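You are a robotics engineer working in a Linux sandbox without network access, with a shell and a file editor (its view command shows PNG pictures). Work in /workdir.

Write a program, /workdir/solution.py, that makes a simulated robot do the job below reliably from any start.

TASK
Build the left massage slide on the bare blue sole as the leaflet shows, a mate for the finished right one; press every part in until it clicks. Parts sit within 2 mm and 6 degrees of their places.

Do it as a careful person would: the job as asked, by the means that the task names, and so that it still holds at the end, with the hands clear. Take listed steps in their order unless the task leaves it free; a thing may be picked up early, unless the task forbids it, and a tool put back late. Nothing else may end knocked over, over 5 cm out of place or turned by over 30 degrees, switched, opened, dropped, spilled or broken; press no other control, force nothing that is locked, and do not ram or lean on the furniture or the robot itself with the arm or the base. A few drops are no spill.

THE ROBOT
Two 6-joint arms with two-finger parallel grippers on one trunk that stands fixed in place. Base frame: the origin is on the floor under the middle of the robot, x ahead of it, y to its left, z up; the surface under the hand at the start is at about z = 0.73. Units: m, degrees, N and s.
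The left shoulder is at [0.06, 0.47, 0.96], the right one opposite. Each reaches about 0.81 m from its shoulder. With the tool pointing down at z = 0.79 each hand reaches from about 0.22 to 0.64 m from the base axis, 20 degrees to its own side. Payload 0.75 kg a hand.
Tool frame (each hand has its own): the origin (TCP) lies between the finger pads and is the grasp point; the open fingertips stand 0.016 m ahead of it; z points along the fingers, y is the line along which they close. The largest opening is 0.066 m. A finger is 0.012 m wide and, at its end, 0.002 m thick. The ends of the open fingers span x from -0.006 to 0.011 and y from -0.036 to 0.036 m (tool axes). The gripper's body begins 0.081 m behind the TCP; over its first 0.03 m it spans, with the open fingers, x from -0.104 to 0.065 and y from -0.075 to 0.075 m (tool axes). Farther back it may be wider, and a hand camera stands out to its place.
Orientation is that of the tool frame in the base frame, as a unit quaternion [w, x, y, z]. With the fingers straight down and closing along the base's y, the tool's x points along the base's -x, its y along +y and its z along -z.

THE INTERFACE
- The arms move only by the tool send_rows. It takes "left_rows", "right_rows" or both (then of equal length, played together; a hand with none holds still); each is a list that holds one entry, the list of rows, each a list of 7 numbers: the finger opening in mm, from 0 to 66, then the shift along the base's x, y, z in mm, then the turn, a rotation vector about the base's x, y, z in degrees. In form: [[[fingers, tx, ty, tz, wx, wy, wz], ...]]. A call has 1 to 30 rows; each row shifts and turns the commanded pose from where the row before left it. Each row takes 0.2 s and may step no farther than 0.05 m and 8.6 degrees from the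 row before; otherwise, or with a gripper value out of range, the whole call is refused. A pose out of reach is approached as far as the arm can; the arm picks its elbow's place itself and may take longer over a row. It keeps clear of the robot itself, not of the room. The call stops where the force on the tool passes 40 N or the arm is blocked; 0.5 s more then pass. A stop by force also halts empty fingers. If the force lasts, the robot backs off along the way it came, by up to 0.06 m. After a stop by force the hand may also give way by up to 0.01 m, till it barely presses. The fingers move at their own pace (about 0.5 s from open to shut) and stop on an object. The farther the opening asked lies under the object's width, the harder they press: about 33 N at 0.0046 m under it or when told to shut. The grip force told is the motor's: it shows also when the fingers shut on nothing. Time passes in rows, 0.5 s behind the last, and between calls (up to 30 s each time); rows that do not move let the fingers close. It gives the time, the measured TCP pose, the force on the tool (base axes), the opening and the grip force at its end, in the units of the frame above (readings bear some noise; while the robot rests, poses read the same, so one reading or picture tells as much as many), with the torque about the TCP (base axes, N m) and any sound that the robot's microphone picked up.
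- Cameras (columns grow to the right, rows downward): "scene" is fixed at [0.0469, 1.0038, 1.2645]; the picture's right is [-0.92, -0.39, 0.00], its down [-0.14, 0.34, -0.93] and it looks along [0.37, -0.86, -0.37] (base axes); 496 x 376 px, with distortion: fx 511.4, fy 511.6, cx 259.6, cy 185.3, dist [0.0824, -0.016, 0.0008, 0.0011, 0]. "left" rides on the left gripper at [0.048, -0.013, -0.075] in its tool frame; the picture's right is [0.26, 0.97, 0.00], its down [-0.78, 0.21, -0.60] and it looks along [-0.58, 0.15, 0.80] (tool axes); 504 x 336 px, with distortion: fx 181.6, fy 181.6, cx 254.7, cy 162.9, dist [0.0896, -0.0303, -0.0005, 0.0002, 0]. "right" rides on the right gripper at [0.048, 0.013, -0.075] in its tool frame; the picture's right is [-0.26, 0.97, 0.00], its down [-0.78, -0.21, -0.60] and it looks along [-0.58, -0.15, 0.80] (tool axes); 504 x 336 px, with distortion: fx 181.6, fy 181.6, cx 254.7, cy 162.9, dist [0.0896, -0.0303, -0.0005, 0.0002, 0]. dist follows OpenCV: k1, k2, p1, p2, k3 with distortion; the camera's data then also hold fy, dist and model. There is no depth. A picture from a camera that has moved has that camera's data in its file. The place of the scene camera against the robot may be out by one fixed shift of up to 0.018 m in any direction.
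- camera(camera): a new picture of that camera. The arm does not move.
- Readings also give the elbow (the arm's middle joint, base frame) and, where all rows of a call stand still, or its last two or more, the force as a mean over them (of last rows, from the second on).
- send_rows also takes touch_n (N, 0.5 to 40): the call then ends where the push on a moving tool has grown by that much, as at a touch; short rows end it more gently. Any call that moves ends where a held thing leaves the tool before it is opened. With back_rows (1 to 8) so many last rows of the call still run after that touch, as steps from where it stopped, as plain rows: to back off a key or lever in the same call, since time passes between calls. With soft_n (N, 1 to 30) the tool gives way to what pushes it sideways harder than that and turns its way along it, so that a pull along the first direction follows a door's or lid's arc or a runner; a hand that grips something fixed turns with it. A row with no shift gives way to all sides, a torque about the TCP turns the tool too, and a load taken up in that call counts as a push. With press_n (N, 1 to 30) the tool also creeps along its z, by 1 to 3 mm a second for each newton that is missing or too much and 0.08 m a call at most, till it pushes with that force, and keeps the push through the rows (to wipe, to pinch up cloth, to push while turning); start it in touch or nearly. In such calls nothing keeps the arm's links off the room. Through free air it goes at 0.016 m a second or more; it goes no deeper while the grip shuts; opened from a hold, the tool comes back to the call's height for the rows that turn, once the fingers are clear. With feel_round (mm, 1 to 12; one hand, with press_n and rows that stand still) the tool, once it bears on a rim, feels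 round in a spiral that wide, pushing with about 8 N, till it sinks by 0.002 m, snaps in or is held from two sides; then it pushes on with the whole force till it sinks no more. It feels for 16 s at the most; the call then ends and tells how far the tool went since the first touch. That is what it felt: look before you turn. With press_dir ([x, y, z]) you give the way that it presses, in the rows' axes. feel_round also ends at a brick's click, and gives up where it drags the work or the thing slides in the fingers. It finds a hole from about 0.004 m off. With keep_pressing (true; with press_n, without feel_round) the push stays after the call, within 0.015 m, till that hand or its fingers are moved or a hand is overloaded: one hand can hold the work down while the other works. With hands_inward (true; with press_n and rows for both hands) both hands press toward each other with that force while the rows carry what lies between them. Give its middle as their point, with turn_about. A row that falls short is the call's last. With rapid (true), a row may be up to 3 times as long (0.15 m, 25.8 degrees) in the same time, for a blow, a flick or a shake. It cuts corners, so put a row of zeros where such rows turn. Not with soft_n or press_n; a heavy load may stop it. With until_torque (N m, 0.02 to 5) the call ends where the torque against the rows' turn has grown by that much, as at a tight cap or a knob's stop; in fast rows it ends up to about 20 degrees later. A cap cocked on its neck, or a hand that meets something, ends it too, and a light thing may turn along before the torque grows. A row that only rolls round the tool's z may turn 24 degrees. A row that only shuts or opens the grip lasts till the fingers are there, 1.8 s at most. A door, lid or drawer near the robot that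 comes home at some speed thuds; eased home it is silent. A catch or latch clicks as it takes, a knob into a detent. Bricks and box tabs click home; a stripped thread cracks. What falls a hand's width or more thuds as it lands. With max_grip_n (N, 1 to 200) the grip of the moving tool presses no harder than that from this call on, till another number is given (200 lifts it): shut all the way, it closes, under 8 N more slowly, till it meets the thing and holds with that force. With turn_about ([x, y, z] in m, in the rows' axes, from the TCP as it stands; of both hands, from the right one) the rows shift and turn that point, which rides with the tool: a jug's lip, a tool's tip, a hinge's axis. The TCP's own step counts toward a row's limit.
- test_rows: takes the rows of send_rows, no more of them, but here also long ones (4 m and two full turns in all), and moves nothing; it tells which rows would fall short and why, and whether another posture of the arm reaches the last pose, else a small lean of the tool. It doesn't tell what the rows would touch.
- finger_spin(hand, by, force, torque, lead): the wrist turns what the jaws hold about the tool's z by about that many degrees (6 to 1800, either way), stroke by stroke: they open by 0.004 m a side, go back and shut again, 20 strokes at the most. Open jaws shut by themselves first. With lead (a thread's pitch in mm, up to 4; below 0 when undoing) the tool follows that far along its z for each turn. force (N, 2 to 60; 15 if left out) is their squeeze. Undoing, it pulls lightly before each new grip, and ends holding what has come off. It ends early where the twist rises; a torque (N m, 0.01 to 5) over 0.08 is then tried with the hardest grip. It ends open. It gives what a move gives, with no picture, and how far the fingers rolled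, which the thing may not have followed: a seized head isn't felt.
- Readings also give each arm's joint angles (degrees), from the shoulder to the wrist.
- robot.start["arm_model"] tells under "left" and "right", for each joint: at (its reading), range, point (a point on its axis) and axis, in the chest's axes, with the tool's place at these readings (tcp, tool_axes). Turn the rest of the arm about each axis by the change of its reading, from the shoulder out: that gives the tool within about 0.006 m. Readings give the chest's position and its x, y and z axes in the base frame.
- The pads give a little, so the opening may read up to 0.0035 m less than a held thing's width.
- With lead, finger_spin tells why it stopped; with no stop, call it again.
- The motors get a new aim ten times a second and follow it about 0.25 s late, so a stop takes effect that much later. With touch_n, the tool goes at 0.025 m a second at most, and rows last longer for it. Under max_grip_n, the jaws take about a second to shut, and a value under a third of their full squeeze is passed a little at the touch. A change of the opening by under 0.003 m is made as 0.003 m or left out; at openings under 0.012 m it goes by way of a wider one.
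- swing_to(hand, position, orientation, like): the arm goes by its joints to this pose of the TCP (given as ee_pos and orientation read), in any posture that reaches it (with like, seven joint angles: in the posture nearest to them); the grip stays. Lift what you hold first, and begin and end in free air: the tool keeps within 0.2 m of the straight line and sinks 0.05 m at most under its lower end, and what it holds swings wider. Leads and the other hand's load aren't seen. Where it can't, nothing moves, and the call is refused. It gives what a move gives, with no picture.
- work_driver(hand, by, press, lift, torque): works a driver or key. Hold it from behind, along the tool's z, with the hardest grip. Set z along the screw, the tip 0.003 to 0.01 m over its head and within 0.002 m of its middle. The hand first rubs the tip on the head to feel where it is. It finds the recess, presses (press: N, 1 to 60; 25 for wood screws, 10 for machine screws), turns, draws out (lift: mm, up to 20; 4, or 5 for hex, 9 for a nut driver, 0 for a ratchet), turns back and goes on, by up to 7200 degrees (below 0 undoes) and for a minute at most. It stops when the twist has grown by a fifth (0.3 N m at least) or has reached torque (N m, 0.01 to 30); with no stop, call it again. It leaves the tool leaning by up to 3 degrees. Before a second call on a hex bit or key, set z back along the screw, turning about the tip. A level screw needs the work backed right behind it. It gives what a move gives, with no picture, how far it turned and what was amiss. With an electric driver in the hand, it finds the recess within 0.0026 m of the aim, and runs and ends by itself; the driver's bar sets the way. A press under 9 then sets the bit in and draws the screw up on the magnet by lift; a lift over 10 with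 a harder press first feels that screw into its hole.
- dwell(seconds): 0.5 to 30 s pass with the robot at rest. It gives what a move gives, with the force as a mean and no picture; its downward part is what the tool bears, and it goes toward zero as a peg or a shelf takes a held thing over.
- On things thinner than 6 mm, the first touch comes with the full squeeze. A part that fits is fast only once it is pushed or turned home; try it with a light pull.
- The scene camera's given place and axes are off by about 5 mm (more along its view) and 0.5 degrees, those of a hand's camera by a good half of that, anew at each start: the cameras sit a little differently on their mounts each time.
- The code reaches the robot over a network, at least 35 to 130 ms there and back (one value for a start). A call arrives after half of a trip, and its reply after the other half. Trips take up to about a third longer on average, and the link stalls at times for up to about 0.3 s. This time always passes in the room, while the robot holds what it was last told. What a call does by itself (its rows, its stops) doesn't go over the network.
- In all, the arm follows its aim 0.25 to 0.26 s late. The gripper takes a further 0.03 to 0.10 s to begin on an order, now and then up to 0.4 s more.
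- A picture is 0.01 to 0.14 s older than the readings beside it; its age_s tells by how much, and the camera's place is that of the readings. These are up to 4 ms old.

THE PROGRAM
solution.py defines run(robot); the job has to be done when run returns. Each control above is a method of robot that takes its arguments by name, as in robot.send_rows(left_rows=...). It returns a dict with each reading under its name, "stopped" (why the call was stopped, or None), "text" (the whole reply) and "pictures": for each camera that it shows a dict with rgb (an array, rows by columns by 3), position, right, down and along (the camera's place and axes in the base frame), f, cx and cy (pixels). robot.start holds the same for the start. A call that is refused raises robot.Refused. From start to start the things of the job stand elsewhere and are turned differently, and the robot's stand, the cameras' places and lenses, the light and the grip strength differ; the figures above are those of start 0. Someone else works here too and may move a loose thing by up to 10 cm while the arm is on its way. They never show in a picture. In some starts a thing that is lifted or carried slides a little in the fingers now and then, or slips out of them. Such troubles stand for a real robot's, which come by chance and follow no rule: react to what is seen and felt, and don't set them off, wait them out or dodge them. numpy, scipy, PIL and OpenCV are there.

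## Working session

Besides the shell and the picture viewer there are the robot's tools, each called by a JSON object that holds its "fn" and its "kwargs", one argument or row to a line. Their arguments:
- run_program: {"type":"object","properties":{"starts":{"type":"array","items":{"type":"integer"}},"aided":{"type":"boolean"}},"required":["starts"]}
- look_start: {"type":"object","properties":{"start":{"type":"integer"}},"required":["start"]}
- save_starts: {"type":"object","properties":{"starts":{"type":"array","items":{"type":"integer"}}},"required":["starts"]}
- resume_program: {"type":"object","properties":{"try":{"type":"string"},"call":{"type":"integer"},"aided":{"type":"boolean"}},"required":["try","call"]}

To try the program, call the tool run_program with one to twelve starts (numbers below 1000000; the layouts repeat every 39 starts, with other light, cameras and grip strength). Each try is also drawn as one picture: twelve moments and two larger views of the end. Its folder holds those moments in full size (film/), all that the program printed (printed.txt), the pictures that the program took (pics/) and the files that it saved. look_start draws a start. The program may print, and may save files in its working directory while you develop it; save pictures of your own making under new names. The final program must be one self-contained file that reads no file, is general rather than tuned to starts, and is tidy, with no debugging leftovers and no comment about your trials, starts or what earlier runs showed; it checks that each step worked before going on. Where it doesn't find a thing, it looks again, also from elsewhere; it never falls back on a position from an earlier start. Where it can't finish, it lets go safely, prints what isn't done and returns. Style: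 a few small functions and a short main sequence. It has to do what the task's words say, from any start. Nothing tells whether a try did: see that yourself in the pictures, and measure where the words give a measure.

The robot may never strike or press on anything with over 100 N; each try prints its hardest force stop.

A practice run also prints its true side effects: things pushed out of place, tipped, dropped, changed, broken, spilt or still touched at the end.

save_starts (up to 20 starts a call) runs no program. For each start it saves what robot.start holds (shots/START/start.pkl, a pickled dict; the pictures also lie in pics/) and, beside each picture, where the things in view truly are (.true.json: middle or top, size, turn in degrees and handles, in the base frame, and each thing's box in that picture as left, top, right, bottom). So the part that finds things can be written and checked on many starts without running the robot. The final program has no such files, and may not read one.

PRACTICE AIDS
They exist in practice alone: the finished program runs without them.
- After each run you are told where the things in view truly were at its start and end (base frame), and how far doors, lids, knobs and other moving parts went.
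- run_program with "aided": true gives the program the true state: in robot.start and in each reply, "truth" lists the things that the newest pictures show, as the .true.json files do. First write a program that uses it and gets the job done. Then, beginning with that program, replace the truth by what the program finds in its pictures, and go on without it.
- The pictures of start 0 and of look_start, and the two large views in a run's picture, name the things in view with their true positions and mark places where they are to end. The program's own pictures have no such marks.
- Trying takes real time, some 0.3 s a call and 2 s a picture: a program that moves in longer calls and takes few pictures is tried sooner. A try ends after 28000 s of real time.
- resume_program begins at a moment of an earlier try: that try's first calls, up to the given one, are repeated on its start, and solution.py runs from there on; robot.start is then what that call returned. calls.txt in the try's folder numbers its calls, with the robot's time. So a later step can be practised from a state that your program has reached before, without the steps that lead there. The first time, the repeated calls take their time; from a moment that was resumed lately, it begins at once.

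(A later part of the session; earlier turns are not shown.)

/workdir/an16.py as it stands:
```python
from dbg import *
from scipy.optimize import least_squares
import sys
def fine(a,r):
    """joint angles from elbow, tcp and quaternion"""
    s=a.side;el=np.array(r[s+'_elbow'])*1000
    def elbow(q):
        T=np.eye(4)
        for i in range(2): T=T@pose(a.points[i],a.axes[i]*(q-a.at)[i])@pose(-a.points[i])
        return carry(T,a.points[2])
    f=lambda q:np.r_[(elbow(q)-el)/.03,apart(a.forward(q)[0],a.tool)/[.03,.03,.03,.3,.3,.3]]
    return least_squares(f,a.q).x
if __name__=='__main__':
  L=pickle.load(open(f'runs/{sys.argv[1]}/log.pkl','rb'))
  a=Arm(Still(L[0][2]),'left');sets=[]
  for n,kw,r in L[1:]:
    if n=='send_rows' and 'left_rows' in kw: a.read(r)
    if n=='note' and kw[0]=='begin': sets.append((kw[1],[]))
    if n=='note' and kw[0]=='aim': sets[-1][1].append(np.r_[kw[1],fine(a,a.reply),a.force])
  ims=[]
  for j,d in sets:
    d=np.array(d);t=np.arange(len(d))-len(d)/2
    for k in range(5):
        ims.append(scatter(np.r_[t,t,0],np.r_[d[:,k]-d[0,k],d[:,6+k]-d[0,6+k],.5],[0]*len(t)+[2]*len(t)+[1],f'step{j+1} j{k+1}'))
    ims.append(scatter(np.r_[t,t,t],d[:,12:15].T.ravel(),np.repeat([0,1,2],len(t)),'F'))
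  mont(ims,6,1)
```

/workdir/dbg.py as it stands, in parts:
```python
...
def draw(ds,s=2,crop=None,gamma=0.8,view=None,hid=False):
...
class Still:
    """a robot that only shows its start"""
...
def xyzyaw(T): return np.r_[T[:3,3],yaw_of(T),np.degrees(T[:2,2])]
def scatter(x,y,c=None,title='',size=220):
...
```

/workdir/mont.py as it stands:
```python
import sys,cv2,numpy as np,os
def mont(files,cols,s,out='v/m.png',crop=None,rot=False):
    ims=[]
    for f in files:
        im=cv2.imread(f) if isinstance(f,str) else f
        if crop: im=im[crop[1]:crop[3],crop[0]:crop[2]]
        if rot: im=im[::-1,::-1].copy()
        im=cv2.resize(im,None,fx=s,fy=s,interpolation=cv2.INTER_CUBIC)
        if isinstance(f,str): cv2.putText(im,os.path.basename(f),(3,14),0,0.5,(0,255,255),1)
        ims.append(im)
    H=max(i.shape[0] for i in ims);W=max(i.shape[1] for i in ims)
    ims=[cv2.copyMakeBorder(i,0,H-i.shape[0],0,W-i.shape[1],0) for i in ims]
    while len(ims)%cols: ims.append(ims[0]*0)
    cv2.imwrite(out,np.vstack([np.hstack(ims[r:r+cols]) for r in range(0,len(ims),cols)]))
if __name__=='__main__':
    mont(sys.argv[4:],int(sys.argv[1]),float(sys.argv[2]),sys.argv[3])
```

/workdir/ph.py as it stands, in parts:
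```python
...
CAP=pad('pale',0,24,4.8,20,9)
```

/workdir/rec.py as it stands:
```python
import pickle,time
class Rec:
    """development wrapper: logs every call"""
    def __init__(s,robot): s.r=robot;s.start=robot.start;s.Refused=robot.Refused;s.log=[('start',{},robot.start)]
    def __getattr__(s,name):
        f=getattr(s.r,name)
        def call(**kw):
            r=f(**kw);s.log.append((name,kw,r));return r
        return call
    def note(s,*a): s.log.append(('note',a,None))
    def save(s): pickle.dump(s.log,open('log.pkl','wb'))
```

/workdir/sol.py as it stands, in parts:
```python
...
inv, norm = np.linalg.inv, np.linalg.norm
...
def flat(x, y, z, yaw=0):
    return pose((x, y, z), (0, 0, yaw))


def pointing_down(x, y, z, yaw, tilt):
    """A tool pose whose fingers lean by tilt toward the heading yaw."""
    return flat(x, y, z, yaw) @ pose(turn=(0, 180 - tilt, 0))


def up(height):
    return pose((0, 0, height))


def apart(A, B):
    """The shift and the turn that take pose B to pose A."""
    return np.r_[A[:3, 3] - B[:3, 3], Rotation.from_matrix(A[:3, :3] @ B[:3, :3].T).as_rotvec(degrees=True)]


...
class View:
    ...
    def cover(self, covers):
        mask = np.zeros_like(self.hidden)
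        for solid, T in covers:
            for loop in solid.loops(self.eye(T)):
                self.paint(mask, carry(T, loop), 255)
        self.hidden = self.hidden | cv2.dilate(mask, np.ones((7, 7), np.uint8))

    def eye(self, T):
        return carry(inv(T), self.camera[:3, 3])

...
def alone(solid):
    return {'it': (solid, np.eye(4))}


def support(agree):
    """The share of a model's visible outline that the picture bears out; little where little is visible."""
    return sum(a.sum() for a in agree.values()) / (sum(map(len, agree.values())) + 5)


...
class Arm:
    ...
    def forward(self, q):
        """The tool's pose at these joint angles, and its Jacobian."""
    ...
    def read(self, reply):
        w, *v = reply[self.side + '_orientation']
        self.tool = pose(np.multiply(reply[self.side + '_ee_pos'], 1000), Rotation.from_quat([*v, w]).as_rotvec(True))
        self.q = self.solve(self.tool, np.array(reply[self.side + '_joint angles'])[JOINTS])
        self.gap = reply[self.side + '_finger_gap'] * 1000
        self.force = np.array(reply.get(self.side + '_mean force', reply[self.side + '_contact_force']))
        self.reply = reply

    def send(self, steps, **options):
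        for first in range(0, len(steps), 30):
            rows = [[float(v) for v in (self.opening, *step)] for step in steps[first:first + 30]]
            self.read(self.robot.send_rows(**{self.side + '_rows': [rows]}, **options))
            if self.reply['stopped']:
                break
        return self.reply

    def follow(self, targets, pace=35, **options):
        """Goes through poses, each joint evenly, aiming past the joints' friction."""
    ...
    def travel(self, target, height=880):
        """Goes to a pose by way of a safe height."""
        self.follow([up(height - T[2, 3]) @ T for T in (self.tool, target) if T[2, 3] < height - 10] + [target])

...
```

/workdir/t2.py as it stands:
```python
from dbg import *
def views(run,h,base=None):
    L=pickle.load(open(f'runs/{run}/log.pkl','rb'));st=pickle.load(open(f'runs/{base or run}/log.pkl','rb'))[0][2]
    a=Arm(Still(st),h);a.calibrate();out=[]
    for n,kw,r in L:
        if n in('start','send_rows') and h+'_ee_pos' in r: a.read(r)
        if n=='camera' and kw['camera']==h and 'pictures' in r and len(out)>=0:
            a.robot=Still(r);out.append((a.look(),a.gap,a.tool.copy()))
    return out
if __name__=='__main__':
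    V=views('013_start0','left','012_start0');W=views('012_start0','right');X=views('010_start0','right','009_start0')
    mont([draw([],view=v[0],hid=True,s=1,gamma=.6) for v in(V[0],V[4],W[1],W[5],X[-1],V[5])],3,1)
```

View /workdir/v/m.png

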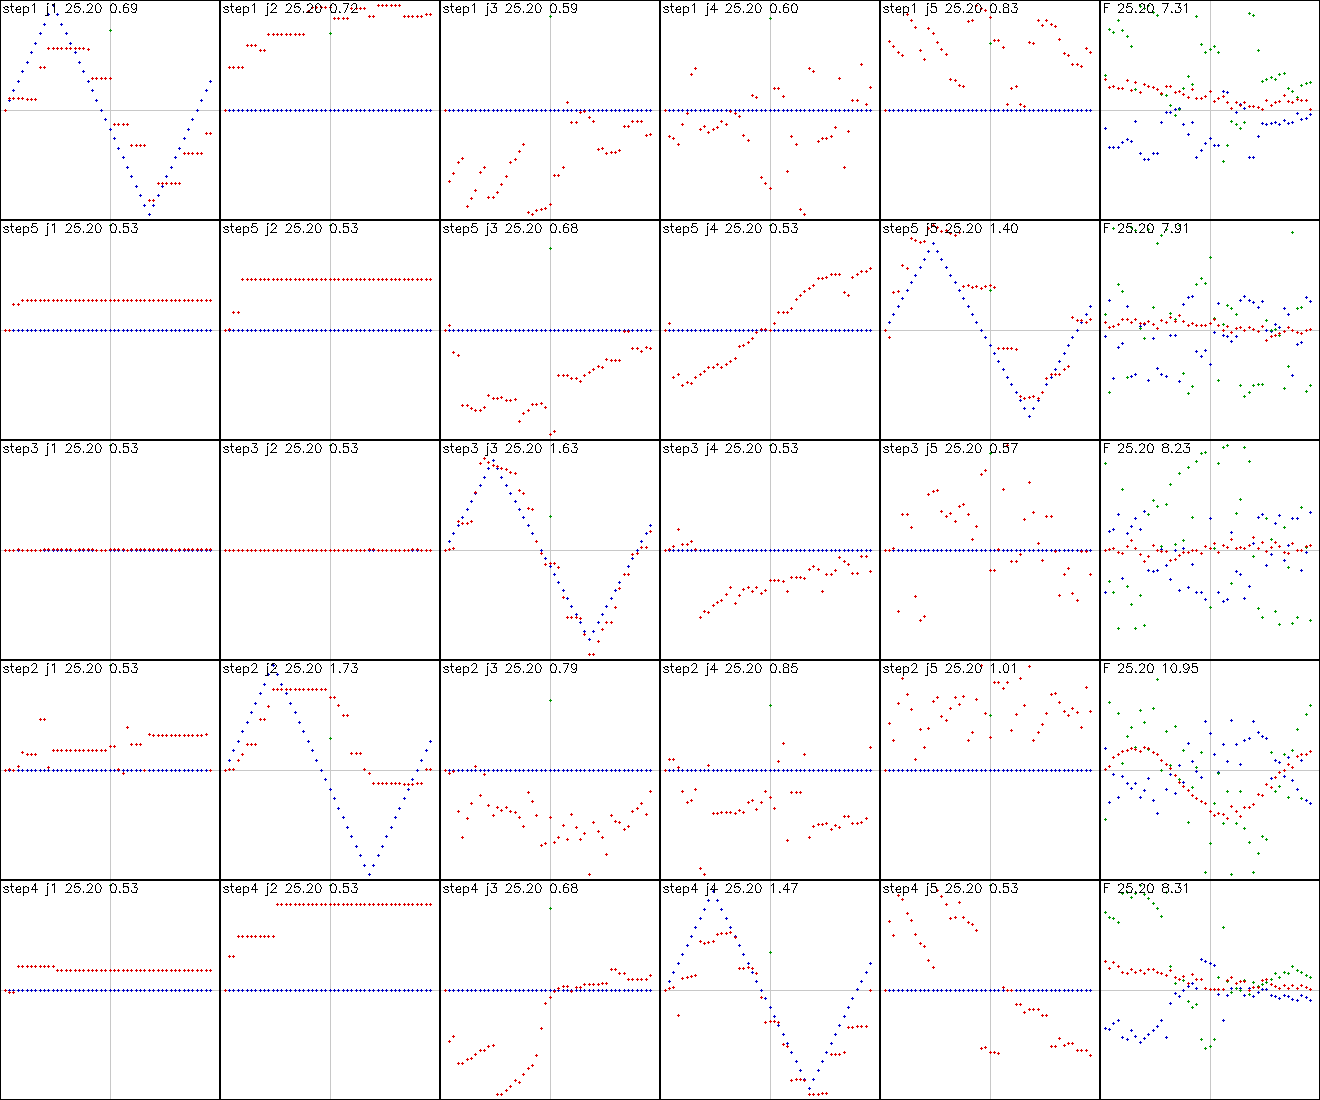

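```bash
cd /workdir && cat > an16b.py <<'E'
from an16 import *
L=pickle.load(open(f'runs/016_start0/log.pkl','rb'))
a=Arm(Still(L[0][2]),'left');sets=[]
for n,kw,r in L[1:]:
    if n=='send_rows' and 'left_rows' in kw: a.read(r)
    if n=='note' and kw[0]=='begin': sets.append((kw[1],[]))
    if n=='note' and kw[0]=='aim':
        Rz=flat(0,0,0,-a.q[0]*np.sign(a.axes[0,2]))[:3,:3];h=a.tool[:3,3]-a.points[1];h[2]=0;h/=norm(h);B=np.array([h,np.cross([0,0,1],h),[0,0,1]])
        e=apart(a.tool,a.forward(kw[1])[0])
        sets[-1][1].append(np.r_[a.reply['time'],(fine(a,a.reply)-kw[1])[:5],B@e[:3],B@e[3:],B@a.force])
for j,d in (sets[0],sets[4]):
    print('joint',j+1,'t | q-aim | err rad lat z | rot | F')
    for r in d[:30]: print('%.1f'%r[0],r[1:6],r[6:9].round(1),r[9:12].round(1),r[12:].round(1))
E
python an16b.py
```

```text
joint 1 t | q-aim | err rad lat z | rot | F
9.8 [-0.23 -1.02  1.18  0.22 -0.9 ] [-0.4  1.6  4.5] [-0.  -0.6 -0.1] [-2.6 -0.1  2. ]
11.0 [-0.21 -0.74  0.8   0.08 -0.38] [-0.9  1.9  3.4] [-0.1 -0.3  0. ] [-5.9  0.1  1.5]
12.2 [-0.27 -0.74  0.84  0.06 -0.42] [-1.   2.6  3.2] [-0.1 -0.3  0.1] [-5.7  0.   1.5]
13.4 [-0.33 -0.74  0.9   0.03 -0.46] [-1.2  3.3  2.9] [-0.1 -0.3  0.1] [-6.4  0.4  1.4]
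14.7 [-0.39 -0.74  0.92  0.14 -0.49] [-1.2  3.6  2.8] [-0.1 -0.3  0.2] [-5.7  0.4  1.4]
15.9 [-0.46 -0.6   0.66  0.2  -0.18] [-1.3  4.1  2.6] [-0.  -0.2  0.3] [-5.2  0.4  2. ]
17.1 [-0.52 -0.6   0.71  0.42 -0.22] [-1.3  4.   2.4] [-0.  -0.2  0.3] [-4.7 -0.   1.3]
18.4 [-0.58 -0.6   0.75  0.45 -0.28] [-1.4  4.6  2.2] [-0.1 -0.3  0.2] [-1.6 -0.1  1.8]
19.6 [-0.44 -0.63  0.84  0.12 -0.45] [-1.2  4.1  2.1] [-0.1 -0.3  0.1] [-7.5  0.4  1.2]
20.9 [-0.5  -0.63  0.87  0.13 -0.52] [-1.1  4.7  2. ] [-0.1 -0.3  0.2] [-7.5 -0.   1.7]
22.2 [-0.44 -0.53  0.71  0.1  -0.29] [-1.3  4.1  1.7] [-0.1 -0.3  0.1] [-7.7  0.   1.5]
23.4 [-0.5  -0.53  0.71  0.11 -0.32] [-1.2  4.7  1.7] [-0.1 -0.3  0.2] [-7.1  0.2  1.5]
24.6 [-0.44 -0.53  0.74  0.13 -0.39] [-1.2  4.1  1.6] [-0.1 -0.3  0.1] [-6.9  0.1  1.3]
25.9 [-0.38 -0.53  0.78  0.16 -0.44] [-1.2  3.4  1.4] [-0.1 -0.3  0.1] [-1.3 -0.3  1.1]
27.1 [-0.32 -0.53  0.82  0.14 -0.48] [-1.3  2.8  1.2] [-0.1 -0.3  0. ] [-0.9  0.3  1.5]
28.3 [-0.26 -0.53  0.9   0.22 -0.67] [-1.1  2.   0.9] [-0.1 -0.1 -0. ] [-0.3 -0.   1.6]
29.6 [-0.2  -0.53  0.92  0.2  -0.67] [-1.2  1.4  0.8] [-0.1 -0.1 -0.1] [ 0.3 -0.1  1.2]
30.8 [-0.14 -0.53  0.96  0.19 -0.71] [-1.3  0.8  0.6] [-0.1 -0.1 -0.1] [0.  0.1 1.2]
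32.0 [-0.08 -0.53  1.    0.08 -0.72] [-1.4  0.5  0.4] [-0.1 -0.1 -0.1] [-1.7 -0.2  1. ]
33.2 [-0.03 -0.37  0.63  0.06 -0.23] [-1.6  0.1  0.5] [-0.1 -0.1 -0.2] [-2.7 -0.5  0.9]
34.5 [-0.15 -0.35  0.62  0.3  -0.23] [-1.6  0.6  0.3] [-0.1 -0.  -0.1] [-1.9 -0.   1.3]
35.7 [-0.09 -0.35  0.64  0.29 -0.11] [-2.1  0.1  0.1] [-0.1  0.1 -0.1] [-7.  -0.1  0.8]
36.9 [-0.03 -0.35  0.65 -0.15 -0.13] [-2.1  0.8  0.1] [-0.1  0.2 -0.2] [-5.1 -0.5  0.8]
38.1 [ 0.03 -0.35  0.65 -0.18 -0.15] [-2.   0.2  0.1] [-0.1  0.2 -0.3] [-4.4 -0.3  0.9]
39.3 [ 0.09 -0.35  0.67 -0.21 -0.2 ] [-2.  -0.3 -0. ] [-0.1  0.2 -0.3] [-4.4  0.   1.2]
40.6 [-0.14 -0.42  0.83  0.34 -0.37] [-2.   0.4 -0. ] [-0.1  0.1 -0.2] [-4.8 -0.2  0.6]
41.8 [-0.08 -0.42  0.83  0.34 -0.37] [-2.  -0.2 -0. ] [-0.1  0.1 -0.3] [-4.4 -0.5  0.8]
43.3 [-0.02 -0.42  0.87  0.3  -0.43] [-2.1 -0.7 -0.2] [-0.1  0.1 -0.3] [ 3.6 -0.4  0.9]
44.5 [ 0.04 -0.42  1.22 -0.12 -0.86] [-2.5 -0.1 -1.8] [-0.1  0.1 -0.3] [ 2.6 -0.   0.5]
45.7 [-0.03 -0.35  1.11  0.08 -0.73] [-2.5  0.1 -2. ] [-0.1  0.1 -0.2] [ 0.7 -0.2  0.1]
joint 4 t | q-aim | err rad lat z | rot | F
246.4 [-0.41 -0.75  0.93  0.62 -0.33] [-1.7  2.3  2.7] [-0.2 -0.   0.1] [-6.5 -0.   2.1]
247.6 [-0.42 -0.59  0.61  0.51 -0.  ] [-1.6  2.7  2.6] [-0.1 -0.   0.1] [-6.2 -0.3  1.6]
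248.9 [-0.42 -0.59  0.64  0.41 -0.07] [-1.5  3.   2.5] [ 0. -0.  0.] [-6.   0.1  2.1]
250.1 [-0.3  -0.49  0.48 -0.09  0.12] [-1.6  3.3  2.3] [ 0.1 -0.  -0. ] [-5.6  0.1  1.8]
251.4 [-0.3  -0.49  0.48  0.29  0.1 ] [-1.5  2.2  2.3] [-0.2 -0.1  0. ] [-8.1 -0.1  1.3]
252.7 [-0.3  -0.49  0.5   0.18  0.03] [-1.4  2.5  2.2] [-0.1 -0.1 -0. ] [-8.2 -0.2  1.3]
253.9 [-0.3  -0.49  0.51  0.08 -0.  ] [-1.3  2.8  2.2] [ 0.  -0.1 -0.1] [-7.6  0.3  1.6]
255.1 [-0.3  -0.49  0.53 -0.03 -0.07] [-1.2  3.1  2.1] [ 0.1 -0.1 -0.1] [-8.1 -0.   1.3]
256.4 [-0.3  -0.49  0.56  0.31 -0.11] [-1.2  2.1  2. ] [-0.2 -0.1 -0. ] [-8.9 -0.2  1.4]
257.6 [-0.3  -0.49  0.56  0.16 -0.13] [-1.2  2.6  2. ] [-0.1 -0.1 -0.1] [-8.1 -0.2  1.3]
258.8 [-0.3  -0.49  0.58  0.05 -0.19] [-1.1  2.9  1.9] [ 0.1 -0.1 -0.1] [-7.7 -0.   1.6]
260.0 [-0.3  -0.49  0.59 -0.05 -0.22] [-1.   3.2  1.9] [ 0.2 -0.1 -0.2] [-7.2  0.1  1.6]
261.3 [-0.32 -0.34  0.28  0.16  0.14] [-1.   2.7  1.8] [ 0.1 -0.1 -0.1] [-6.7  0.2  1.3]
262.5 [-0.32 -0.34  0.29  0.29  0.11] [-0.9  2.3  1.8] [-0.1 -0.1 -0.1] [-6.   0.3  1.3]
263.8 [-0.32 -0.34  0.31  0.41  0.08] [-0.9  2.   1.7] [-0.2 -0.1 -0. ] [-8.2 -0.1  1.1]
265.1 [-0.32 -0.34  0.33  0.55  0.01] [-0.8  1.6  1.6] [-0.3 -0.1 -0. ] [-2.  -0.2  1.4]
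266.3 [-0.32 -0.34  0.37  0.59  0.02] [-1.1  1.4  1.4] [-0.3  0.   0.1] [-0.6 -0.1  1. ]
267.6 [-0.32 -0.34  0.36  0.31  0.09] [-1.3  2.3  1.4] [-0.   0.1  0. ] [-0.9 -0.1  0.8]
268.8 [-0.32 -0.34  0.41  0.43  0.01] [-1.3  1.9  1.2] [-0.2  0.1  0.1] [-0.7  0.2  1. ]
270.0 [-0.32 -0.34  0.45  0.56 -0.01] [-1.4  1.5  1. ] [-0.3  0.1  0.1] [ 0.9 -0.2  0.5]
271.2 [-0.32 -0.34  0.47  0.67 -0.02] [-1.5  1.2  0.9] [-0.4  0.1  0.2] [ 1.4 -0.1  1.2]
272.5 [-0.32 -0.34  0.53  0.71 -0.05] [-1.7  1.1  0.6] [-0.5  0.1  0.2] [ 1.  -0.3  0.8]
273.7 [-0.32 -0.34  0.69  0.51 -0.61] [-0.7  1.7  0. ] [-0.2 -0.2  0.2] [4.3 0.4 0.8]
274.9 [-0.32 -0.34  0.84  0.3  -0.61] [-1.6  2.3 -0.8] [-0.  -0.   0.1] [4.9 0.  0.1]
276.2 [-0.32 -0.34  0.88  0.43 -0.63] [-1.7  1.9 -1. ] [-0.2 -0.   0.1] [ 4.7 -0.1  0. ]
277.5 [-0.32 -0.34  0.92  0.56 -0.63] [-1.9  1.6 -1.2] [-0.3 -0.   0.1] [4.2 0.  0. ]
278.7 [-0.32 -0.34  0.94  0.66 -0.63] [-2.   1.3 -1.3] [-0.4 -0.   0.2] [-1.   0.1  0. ]
279.9 [-0.32 -0.34  0.95  0.48 -0.32] [-3.2  1.8 -1.5] [-0.2  0.3  0.2] [-5.2 -0.   0. ]
281.3 [-0.32 -0.34  0.95  0.57 -0.34] [-3.1  1.5 -1.5] [-0.3  0.3  0.2] [-0.8 -0.1  0.8]
282.5 [-0.32 -0.34  0.92  0.24 -0.34] [-2.9  2.5 -1.3] [-0.1  0.4  0. ] [0.3 0.  0.9]
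```

```bash
cd /workdir && ls runs/015_start0/pics/*png | wc -l; python - <<'E'
import glob
from mont import *
f=sorted(glob.glob('runs/015_start0/pics/*left.png'))
idx=[3,4,5,7,8,9,12,13,16,17,28,29]
mont([f[i] for i in idx],4,1.1,'v/m.png',crop=(110,0,450,210))
E
```

```text
54
```

View /workdir/v/m.png

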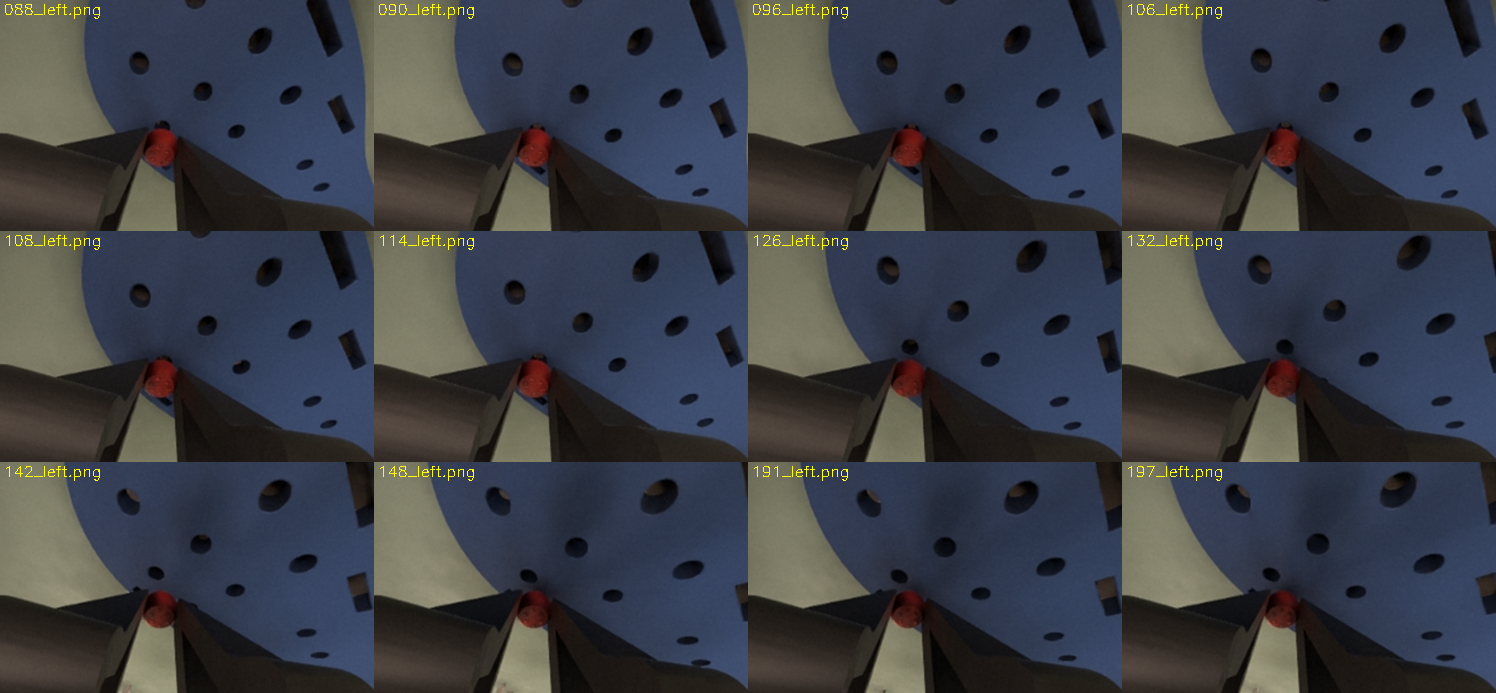

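```bash
cd /workdir && cat > t4.py <<'E'
from t2 import *
from ph import *
V=views('015_start0','left','012_start0')
S,H,seat=pickle.load(open('/workdir/runs/013_start0/state.pkl','rb'))
M={'sole':(SOLE,np.eye(4)),'c':(CAP,flat(0,92,0))};solid=STUDS['red'];ims=[]
for i,(v,g,T) in enumerate(V[:22]):
    C,a=fit(v,T@H,alone(solid),(1,1,1,.3,.3,.01),(4,3,2));d0=DEBUG[-1];v.cover([(solid,C)])
    S,ag=fit(v,S,M,(10,10,10,4,4,4),(20,14,10,6,3,2))
    print(i,'tool',xyzyaw(T),'S',xyzyaw(S),round(support(ag),2),'rel',(inv(S@seat)@C)[:3,3],len(d0['r']))
    if i in(9,10,11,12,13,16): ims.append(draw([DEBUG[-1],d0],crop=(110,0,450,210)))
mont(ims,3,.7)
E
python t4.py
```

```text
0 tool [298.2  -89.2  786.4  125.58   5.2   -9.1 ] S [371.34 -54.97 749.37 -84.4   -0.07   1.62] 0.98 rel [ 0.87 -1.08 18.48] 25
1 tool [297.1  -87.4  782.6  125.5    4.83  -9.05] S [371.55 -54.74 749.21 -84.38  -0.15   1.59] 0.98 rel [-1.31 -0.4  15.1 ] 25
2 tool [298.   -87.7  783.3  125.76   4.8   -9.14] S [371.23 -54.49 749.32 -84.27  -0.05   1.65] 0.99 rel [-0.23 -0.31 15.51] 24
3 tool [298.4  -88.5  778.1  125.76   4.8   -9.14] S [371.27 -54.53 749.28 -84.44  -0.09   1.67] 0.99 rel [ 0.63 -0.72 10.52] 25
4 tool [299.1  -89.2  776.8  126.15   4.63  -9.28] S [371.26 -54.28 749.3  -84.34  -0.14   1.64] 0.98 rel [ 1.64 -1.02  9.21] 25
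5 tool [299.5  -89.2  785.   125.86   5.11  -9.29] S [368.85 -49.89 749.22 -87.33  -0.11   1.51] 0.98 rel [10.58 -4.91 17.37] 24
6 tool [296.   -81.   776.9  123.67   4.52  -9.68] S [369.25 -49.57 749.64 -87.32  -0.24   1.65] 0.98 rel [ 2.51 -0.79  9.02] 25
7 tool [294.2  -80.7  777.1  122.76   4.56  -9.26] S [369.19 -49.69 749.56 -87.38  -0.2    1.57] 0.98 rel [ 0.84 -1.42  9.49] 25
8 tool [294.7  -81.8  776.6  122.6    4.55  -9.27] S [368.97 -49.49 749.06 -87.36  -0.11   1.7 ] 0.99 rel [ 2.13 -2.08  9.3 ] 25
9 tool [295.1  -75.7  780.8  122.99   4.55  -8.84] S [367.76 -43.82 749.39 -90.79  -0.14   1.47] 0.98 rel [ 7.45 -3.   13.24] 23
10 tool [297.1  -72.2  777.3  124.16   4.72 -13.35] S [368.37 -43.36 750.12 -90.75  -0.12   1.49] 0.95 rel [ 7.36 -0.5   9.17] 25
11 tool [298.4  -71.   779.7  123.89   5.23 -15.84] S [368.38 -43.02 750.5  -90.65  -0.26   1.48] 0.96 rel [ 8.3   0.33 11.62] 25
12 tool [298.5  -71.7  777.6  123.07   6.75 -19.05] S [368.5  -43.07 750.8  -90.48  -0.26   1.55] 0.96 rel [ 9.58 -0.46  9.31] 23
13 tool [298.7  -66.   785.6  123.2    6.53 -20.06] S [368.15 -41.85 751.19 -91.43  -0.19   1.57] 0.97 rel [ 8.7   2.28 16.95] 25
14 tool [299.2  -61.6  782.2  123.81   7.15 -23.6 ] S [368.52 -40.81 751.81 -91.26  -0.31   1.53] 0.96 rel [ 7.18  4.51 13.66] 24
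15 tool [300.2  -58.8  783.6  124.61   8.08 -26.94] S [369.26 -40.11 752.36 -91.15  -0.4    1.46] 0.96 rel [ 6.79  5.44 15.2 ] 25
16 tool [302.1  -61.1  777.7  125.08   8.46 -28.42] S [369.49 -39.69 752.51 -91.16  -0.39   1.44] 0.94 rel [10.04  4.3   9.33] 25
17 tool [297.7  -57.3  788.8  124.95   8.59 -29.13] S [368.49 -37.53 752.48 -92.38  -0.4    1.5 ] 0.97 rel [ 8.19  2.13 20.52] 24
18 tool [297.6  -56.1  785.7  123.59   7.6  -28.52] S [368.48 -37.36 752.51 -92.4   -0.4    1.42] 0.97 rel [ 7.2   3.24 17.39] 24
19 tool [298.4  -57.6  784.2  123.33   7.48 -27.14] S [368.43 -37.72 752.3  -92.37  -0.42   1.46] 0.97 rel [ 8.2   3.16 15.83] 25
20 tool [298.2  -60.   777.6  123.64   7.61 -27.01] S [368.27 -37.6  752.1  -92.39  -0.39   1.47] 0.94 rel [9.61 1.33 9.31] 25
21 tool [302.7  -57.9  788.1  122.38   7.54 -25.81] S [367.41 -37.42 752.1  -93.23  -0.32   1.51] 0.97 rel [13.27  6.02 19.56] 25
```

```bash
cd /workdir && cat > solution.py <<'E'
import sys; sys.path.insert(0,'/workdir')
from ph import *
@runner
def run(robot):
    L,R=Arm(robot,'left'),Arm(robot,'right')
    R.travel(pointing_down(300,-330,950,0,0))
    L.travel(pointing_down(320,-60,830,-60,12));L.follow([up(-15)@L.tool],pace=4)
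    def jstep(dq,ex):
        new=L.aim+dq;path=[L.forward(a)[0] for a in(L.aim,new-np.eye(6)[1]*ex,new,new,new)];L.aim=new
        L.send(list(map(apart,path[1:],path)));robot.note('aim',L.aim)
    jstep(-np.eye(6)[1]*.5,0)
    for ex in(0,.35):
      for j,s in((0,.04),(4,.1),(2,.08)):
        robot.note('begin',j)
        for sg,n in((1,10),(-1,20),(1,12)):
            for i in range(n): jstep(np.eye(6)[j]*sg*s,ex)
E
cat > an17.py <<'E'
from dbg import *
import sys
L=pickle.load(open(f'runs/{sys.argv[1]}/log.pkl','rb'))
a=Arm(Still(L[0][2]),'left');sets=[]
for n,kw,r in L[1:]:
    if n=='send_rows' and 'left_rows' in kw: a.read(r)
    if n=='note' and kw[0]=='begin': sets.append((kw[1],[]))
    if n=='note' and kw[0]=='aim' and sets:
        h=a.tool[:3,3]-a.points[1];h[2]=0;h/=norm(h)
        if not sets[-1][1]: B=np.array([h,np.cross([0,0,1],h),[0,0,1]])
        sets[-1][1].append(np.r_[B@a.forward(kw[1])[0][:3,3],B@a.tool[:3,3],B@a.force])
ims=[]
for k in range(4):
  for j,d in sets:
    d=np.array(d);t=np.arange(len(d))-len(d)/2
    if k<3: ims.append(scatter(np.r_[t,t,0],np.r_[d[:,k]-d[0,k],d[:,3+k]-d[0,3+k],4],[0]*len(t)+[2]*len(t)+[1],f'step{j+1} '+'rad lat z'.split()[k]))
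    else: ims.append(scatter(np.r_[t,t,t],d[:,6:9].T.ravel(),np.repeat([0,1,2],len(t)),'F'))
mont(ims,len(sets),1)
E
```

```text
(no output)
```

{"fn": "run_program", "kwargs": {
  "starts": [0]
}}

```text
start 0: the program ran to its end; ended at 371 s after 256 calls; force stops 0; side effects: none; picture: runs/017_start0/film.png
truly, at the start (base frame, m): bare blue sole middle [0.451, -0.105, 0.74], turned 177.0 degrees; heel cushion middle [0.657, -0.356, 0.74], turned 167.0 degrees; arch pad middle [0.683, 0.246, 0.743], turned 173.0 degrees; toe ridge middle [0.655, 0.129, 0.742], turned 173.0 degrees; red massage stud middle [0.536, 0.283, 0.743], turned 173.0 degrees; yellow massage stud middle [0.586, 0.278, 0.743], turned 173.0 degrees; red massage stud middle [0.531, 0.234, 0.743], turned 173.0 degrees; yellow massage stud middle [0.58, 0.228, 0.743], turned 173.0 degrees; green massage stud middle [0.636, 0.272, 0.743], turned 173.0 degrees; yellow massage stud middle [0.575, 0.178, 0.743], turned 173.0 degrees; green massage stud middle [0.63, 0.222, 0.743], turned 173.0 degrees; red massage stud middle [0.525, 0.184, 0.743], turned 173.0 degrees; green massage stud middle [0.624, 0.173, 0.743], turned 173.0 degrees; low slide strap middle [0.42, -0.356, 0.756], turned -169.0 degrees; tall slide strap middle [0.558, -0.387, 0.764], turned -178.0 degrees; flower charm middle [0.519, 0.134, 0.742], turned 173.0 degrees
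truly, at the end (base frame, m): bare blue sole middle [0.451, -0.105, 0.74], turned 177.0 degrees; heel cushion middle [0.657, -0.356, 0.74], turned 167.0 degrees; arch pad middle [0.683, 0.246, 0.743], turned 173.0 degrees; toe ridge middle [0.655, 0.129, 0.742], turned 173.0 degrees; red massage stud middle [0.536, 0.283, 0.743], turned 173.0 degrees; yellow massage stud middle [0.586, 0.278, 0.743], turned 173.0 degrees; red massage stud middle [0.531, 0.234, 0.743], turned 173.0 degrees; yellow massage stud middle [0.58, 0.228, 0.743], turned 173.0 degrees; green massage stud middle [0.636, 0.272, 0.743], turned 173.0 degrees; yellow massage stud middle [0.575, 0.178, 0.743], turned 173.0 degrees; green massage stud middle [0.63, 0.222, 0.743], turned 173.0 degrees; red massage stud middle [0.525, 0.184, 0.743], turned 173.0 degrees; green massage stud middle [0.624, 0.173, 0.743], turned 173.0 degrees; low slide strap middle [0.42, -0.356, 0.756], turned -169.0 degrees; tall slide strap middle [0.558, -0.387, 0.764], turned -178.0 degrees; flower charm middle [0.519, 0.134, 0.742], turned 173.0 degrees
```

```bash
cd /workdir && python an17.py 017_start0
```

```text
(no output)
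```

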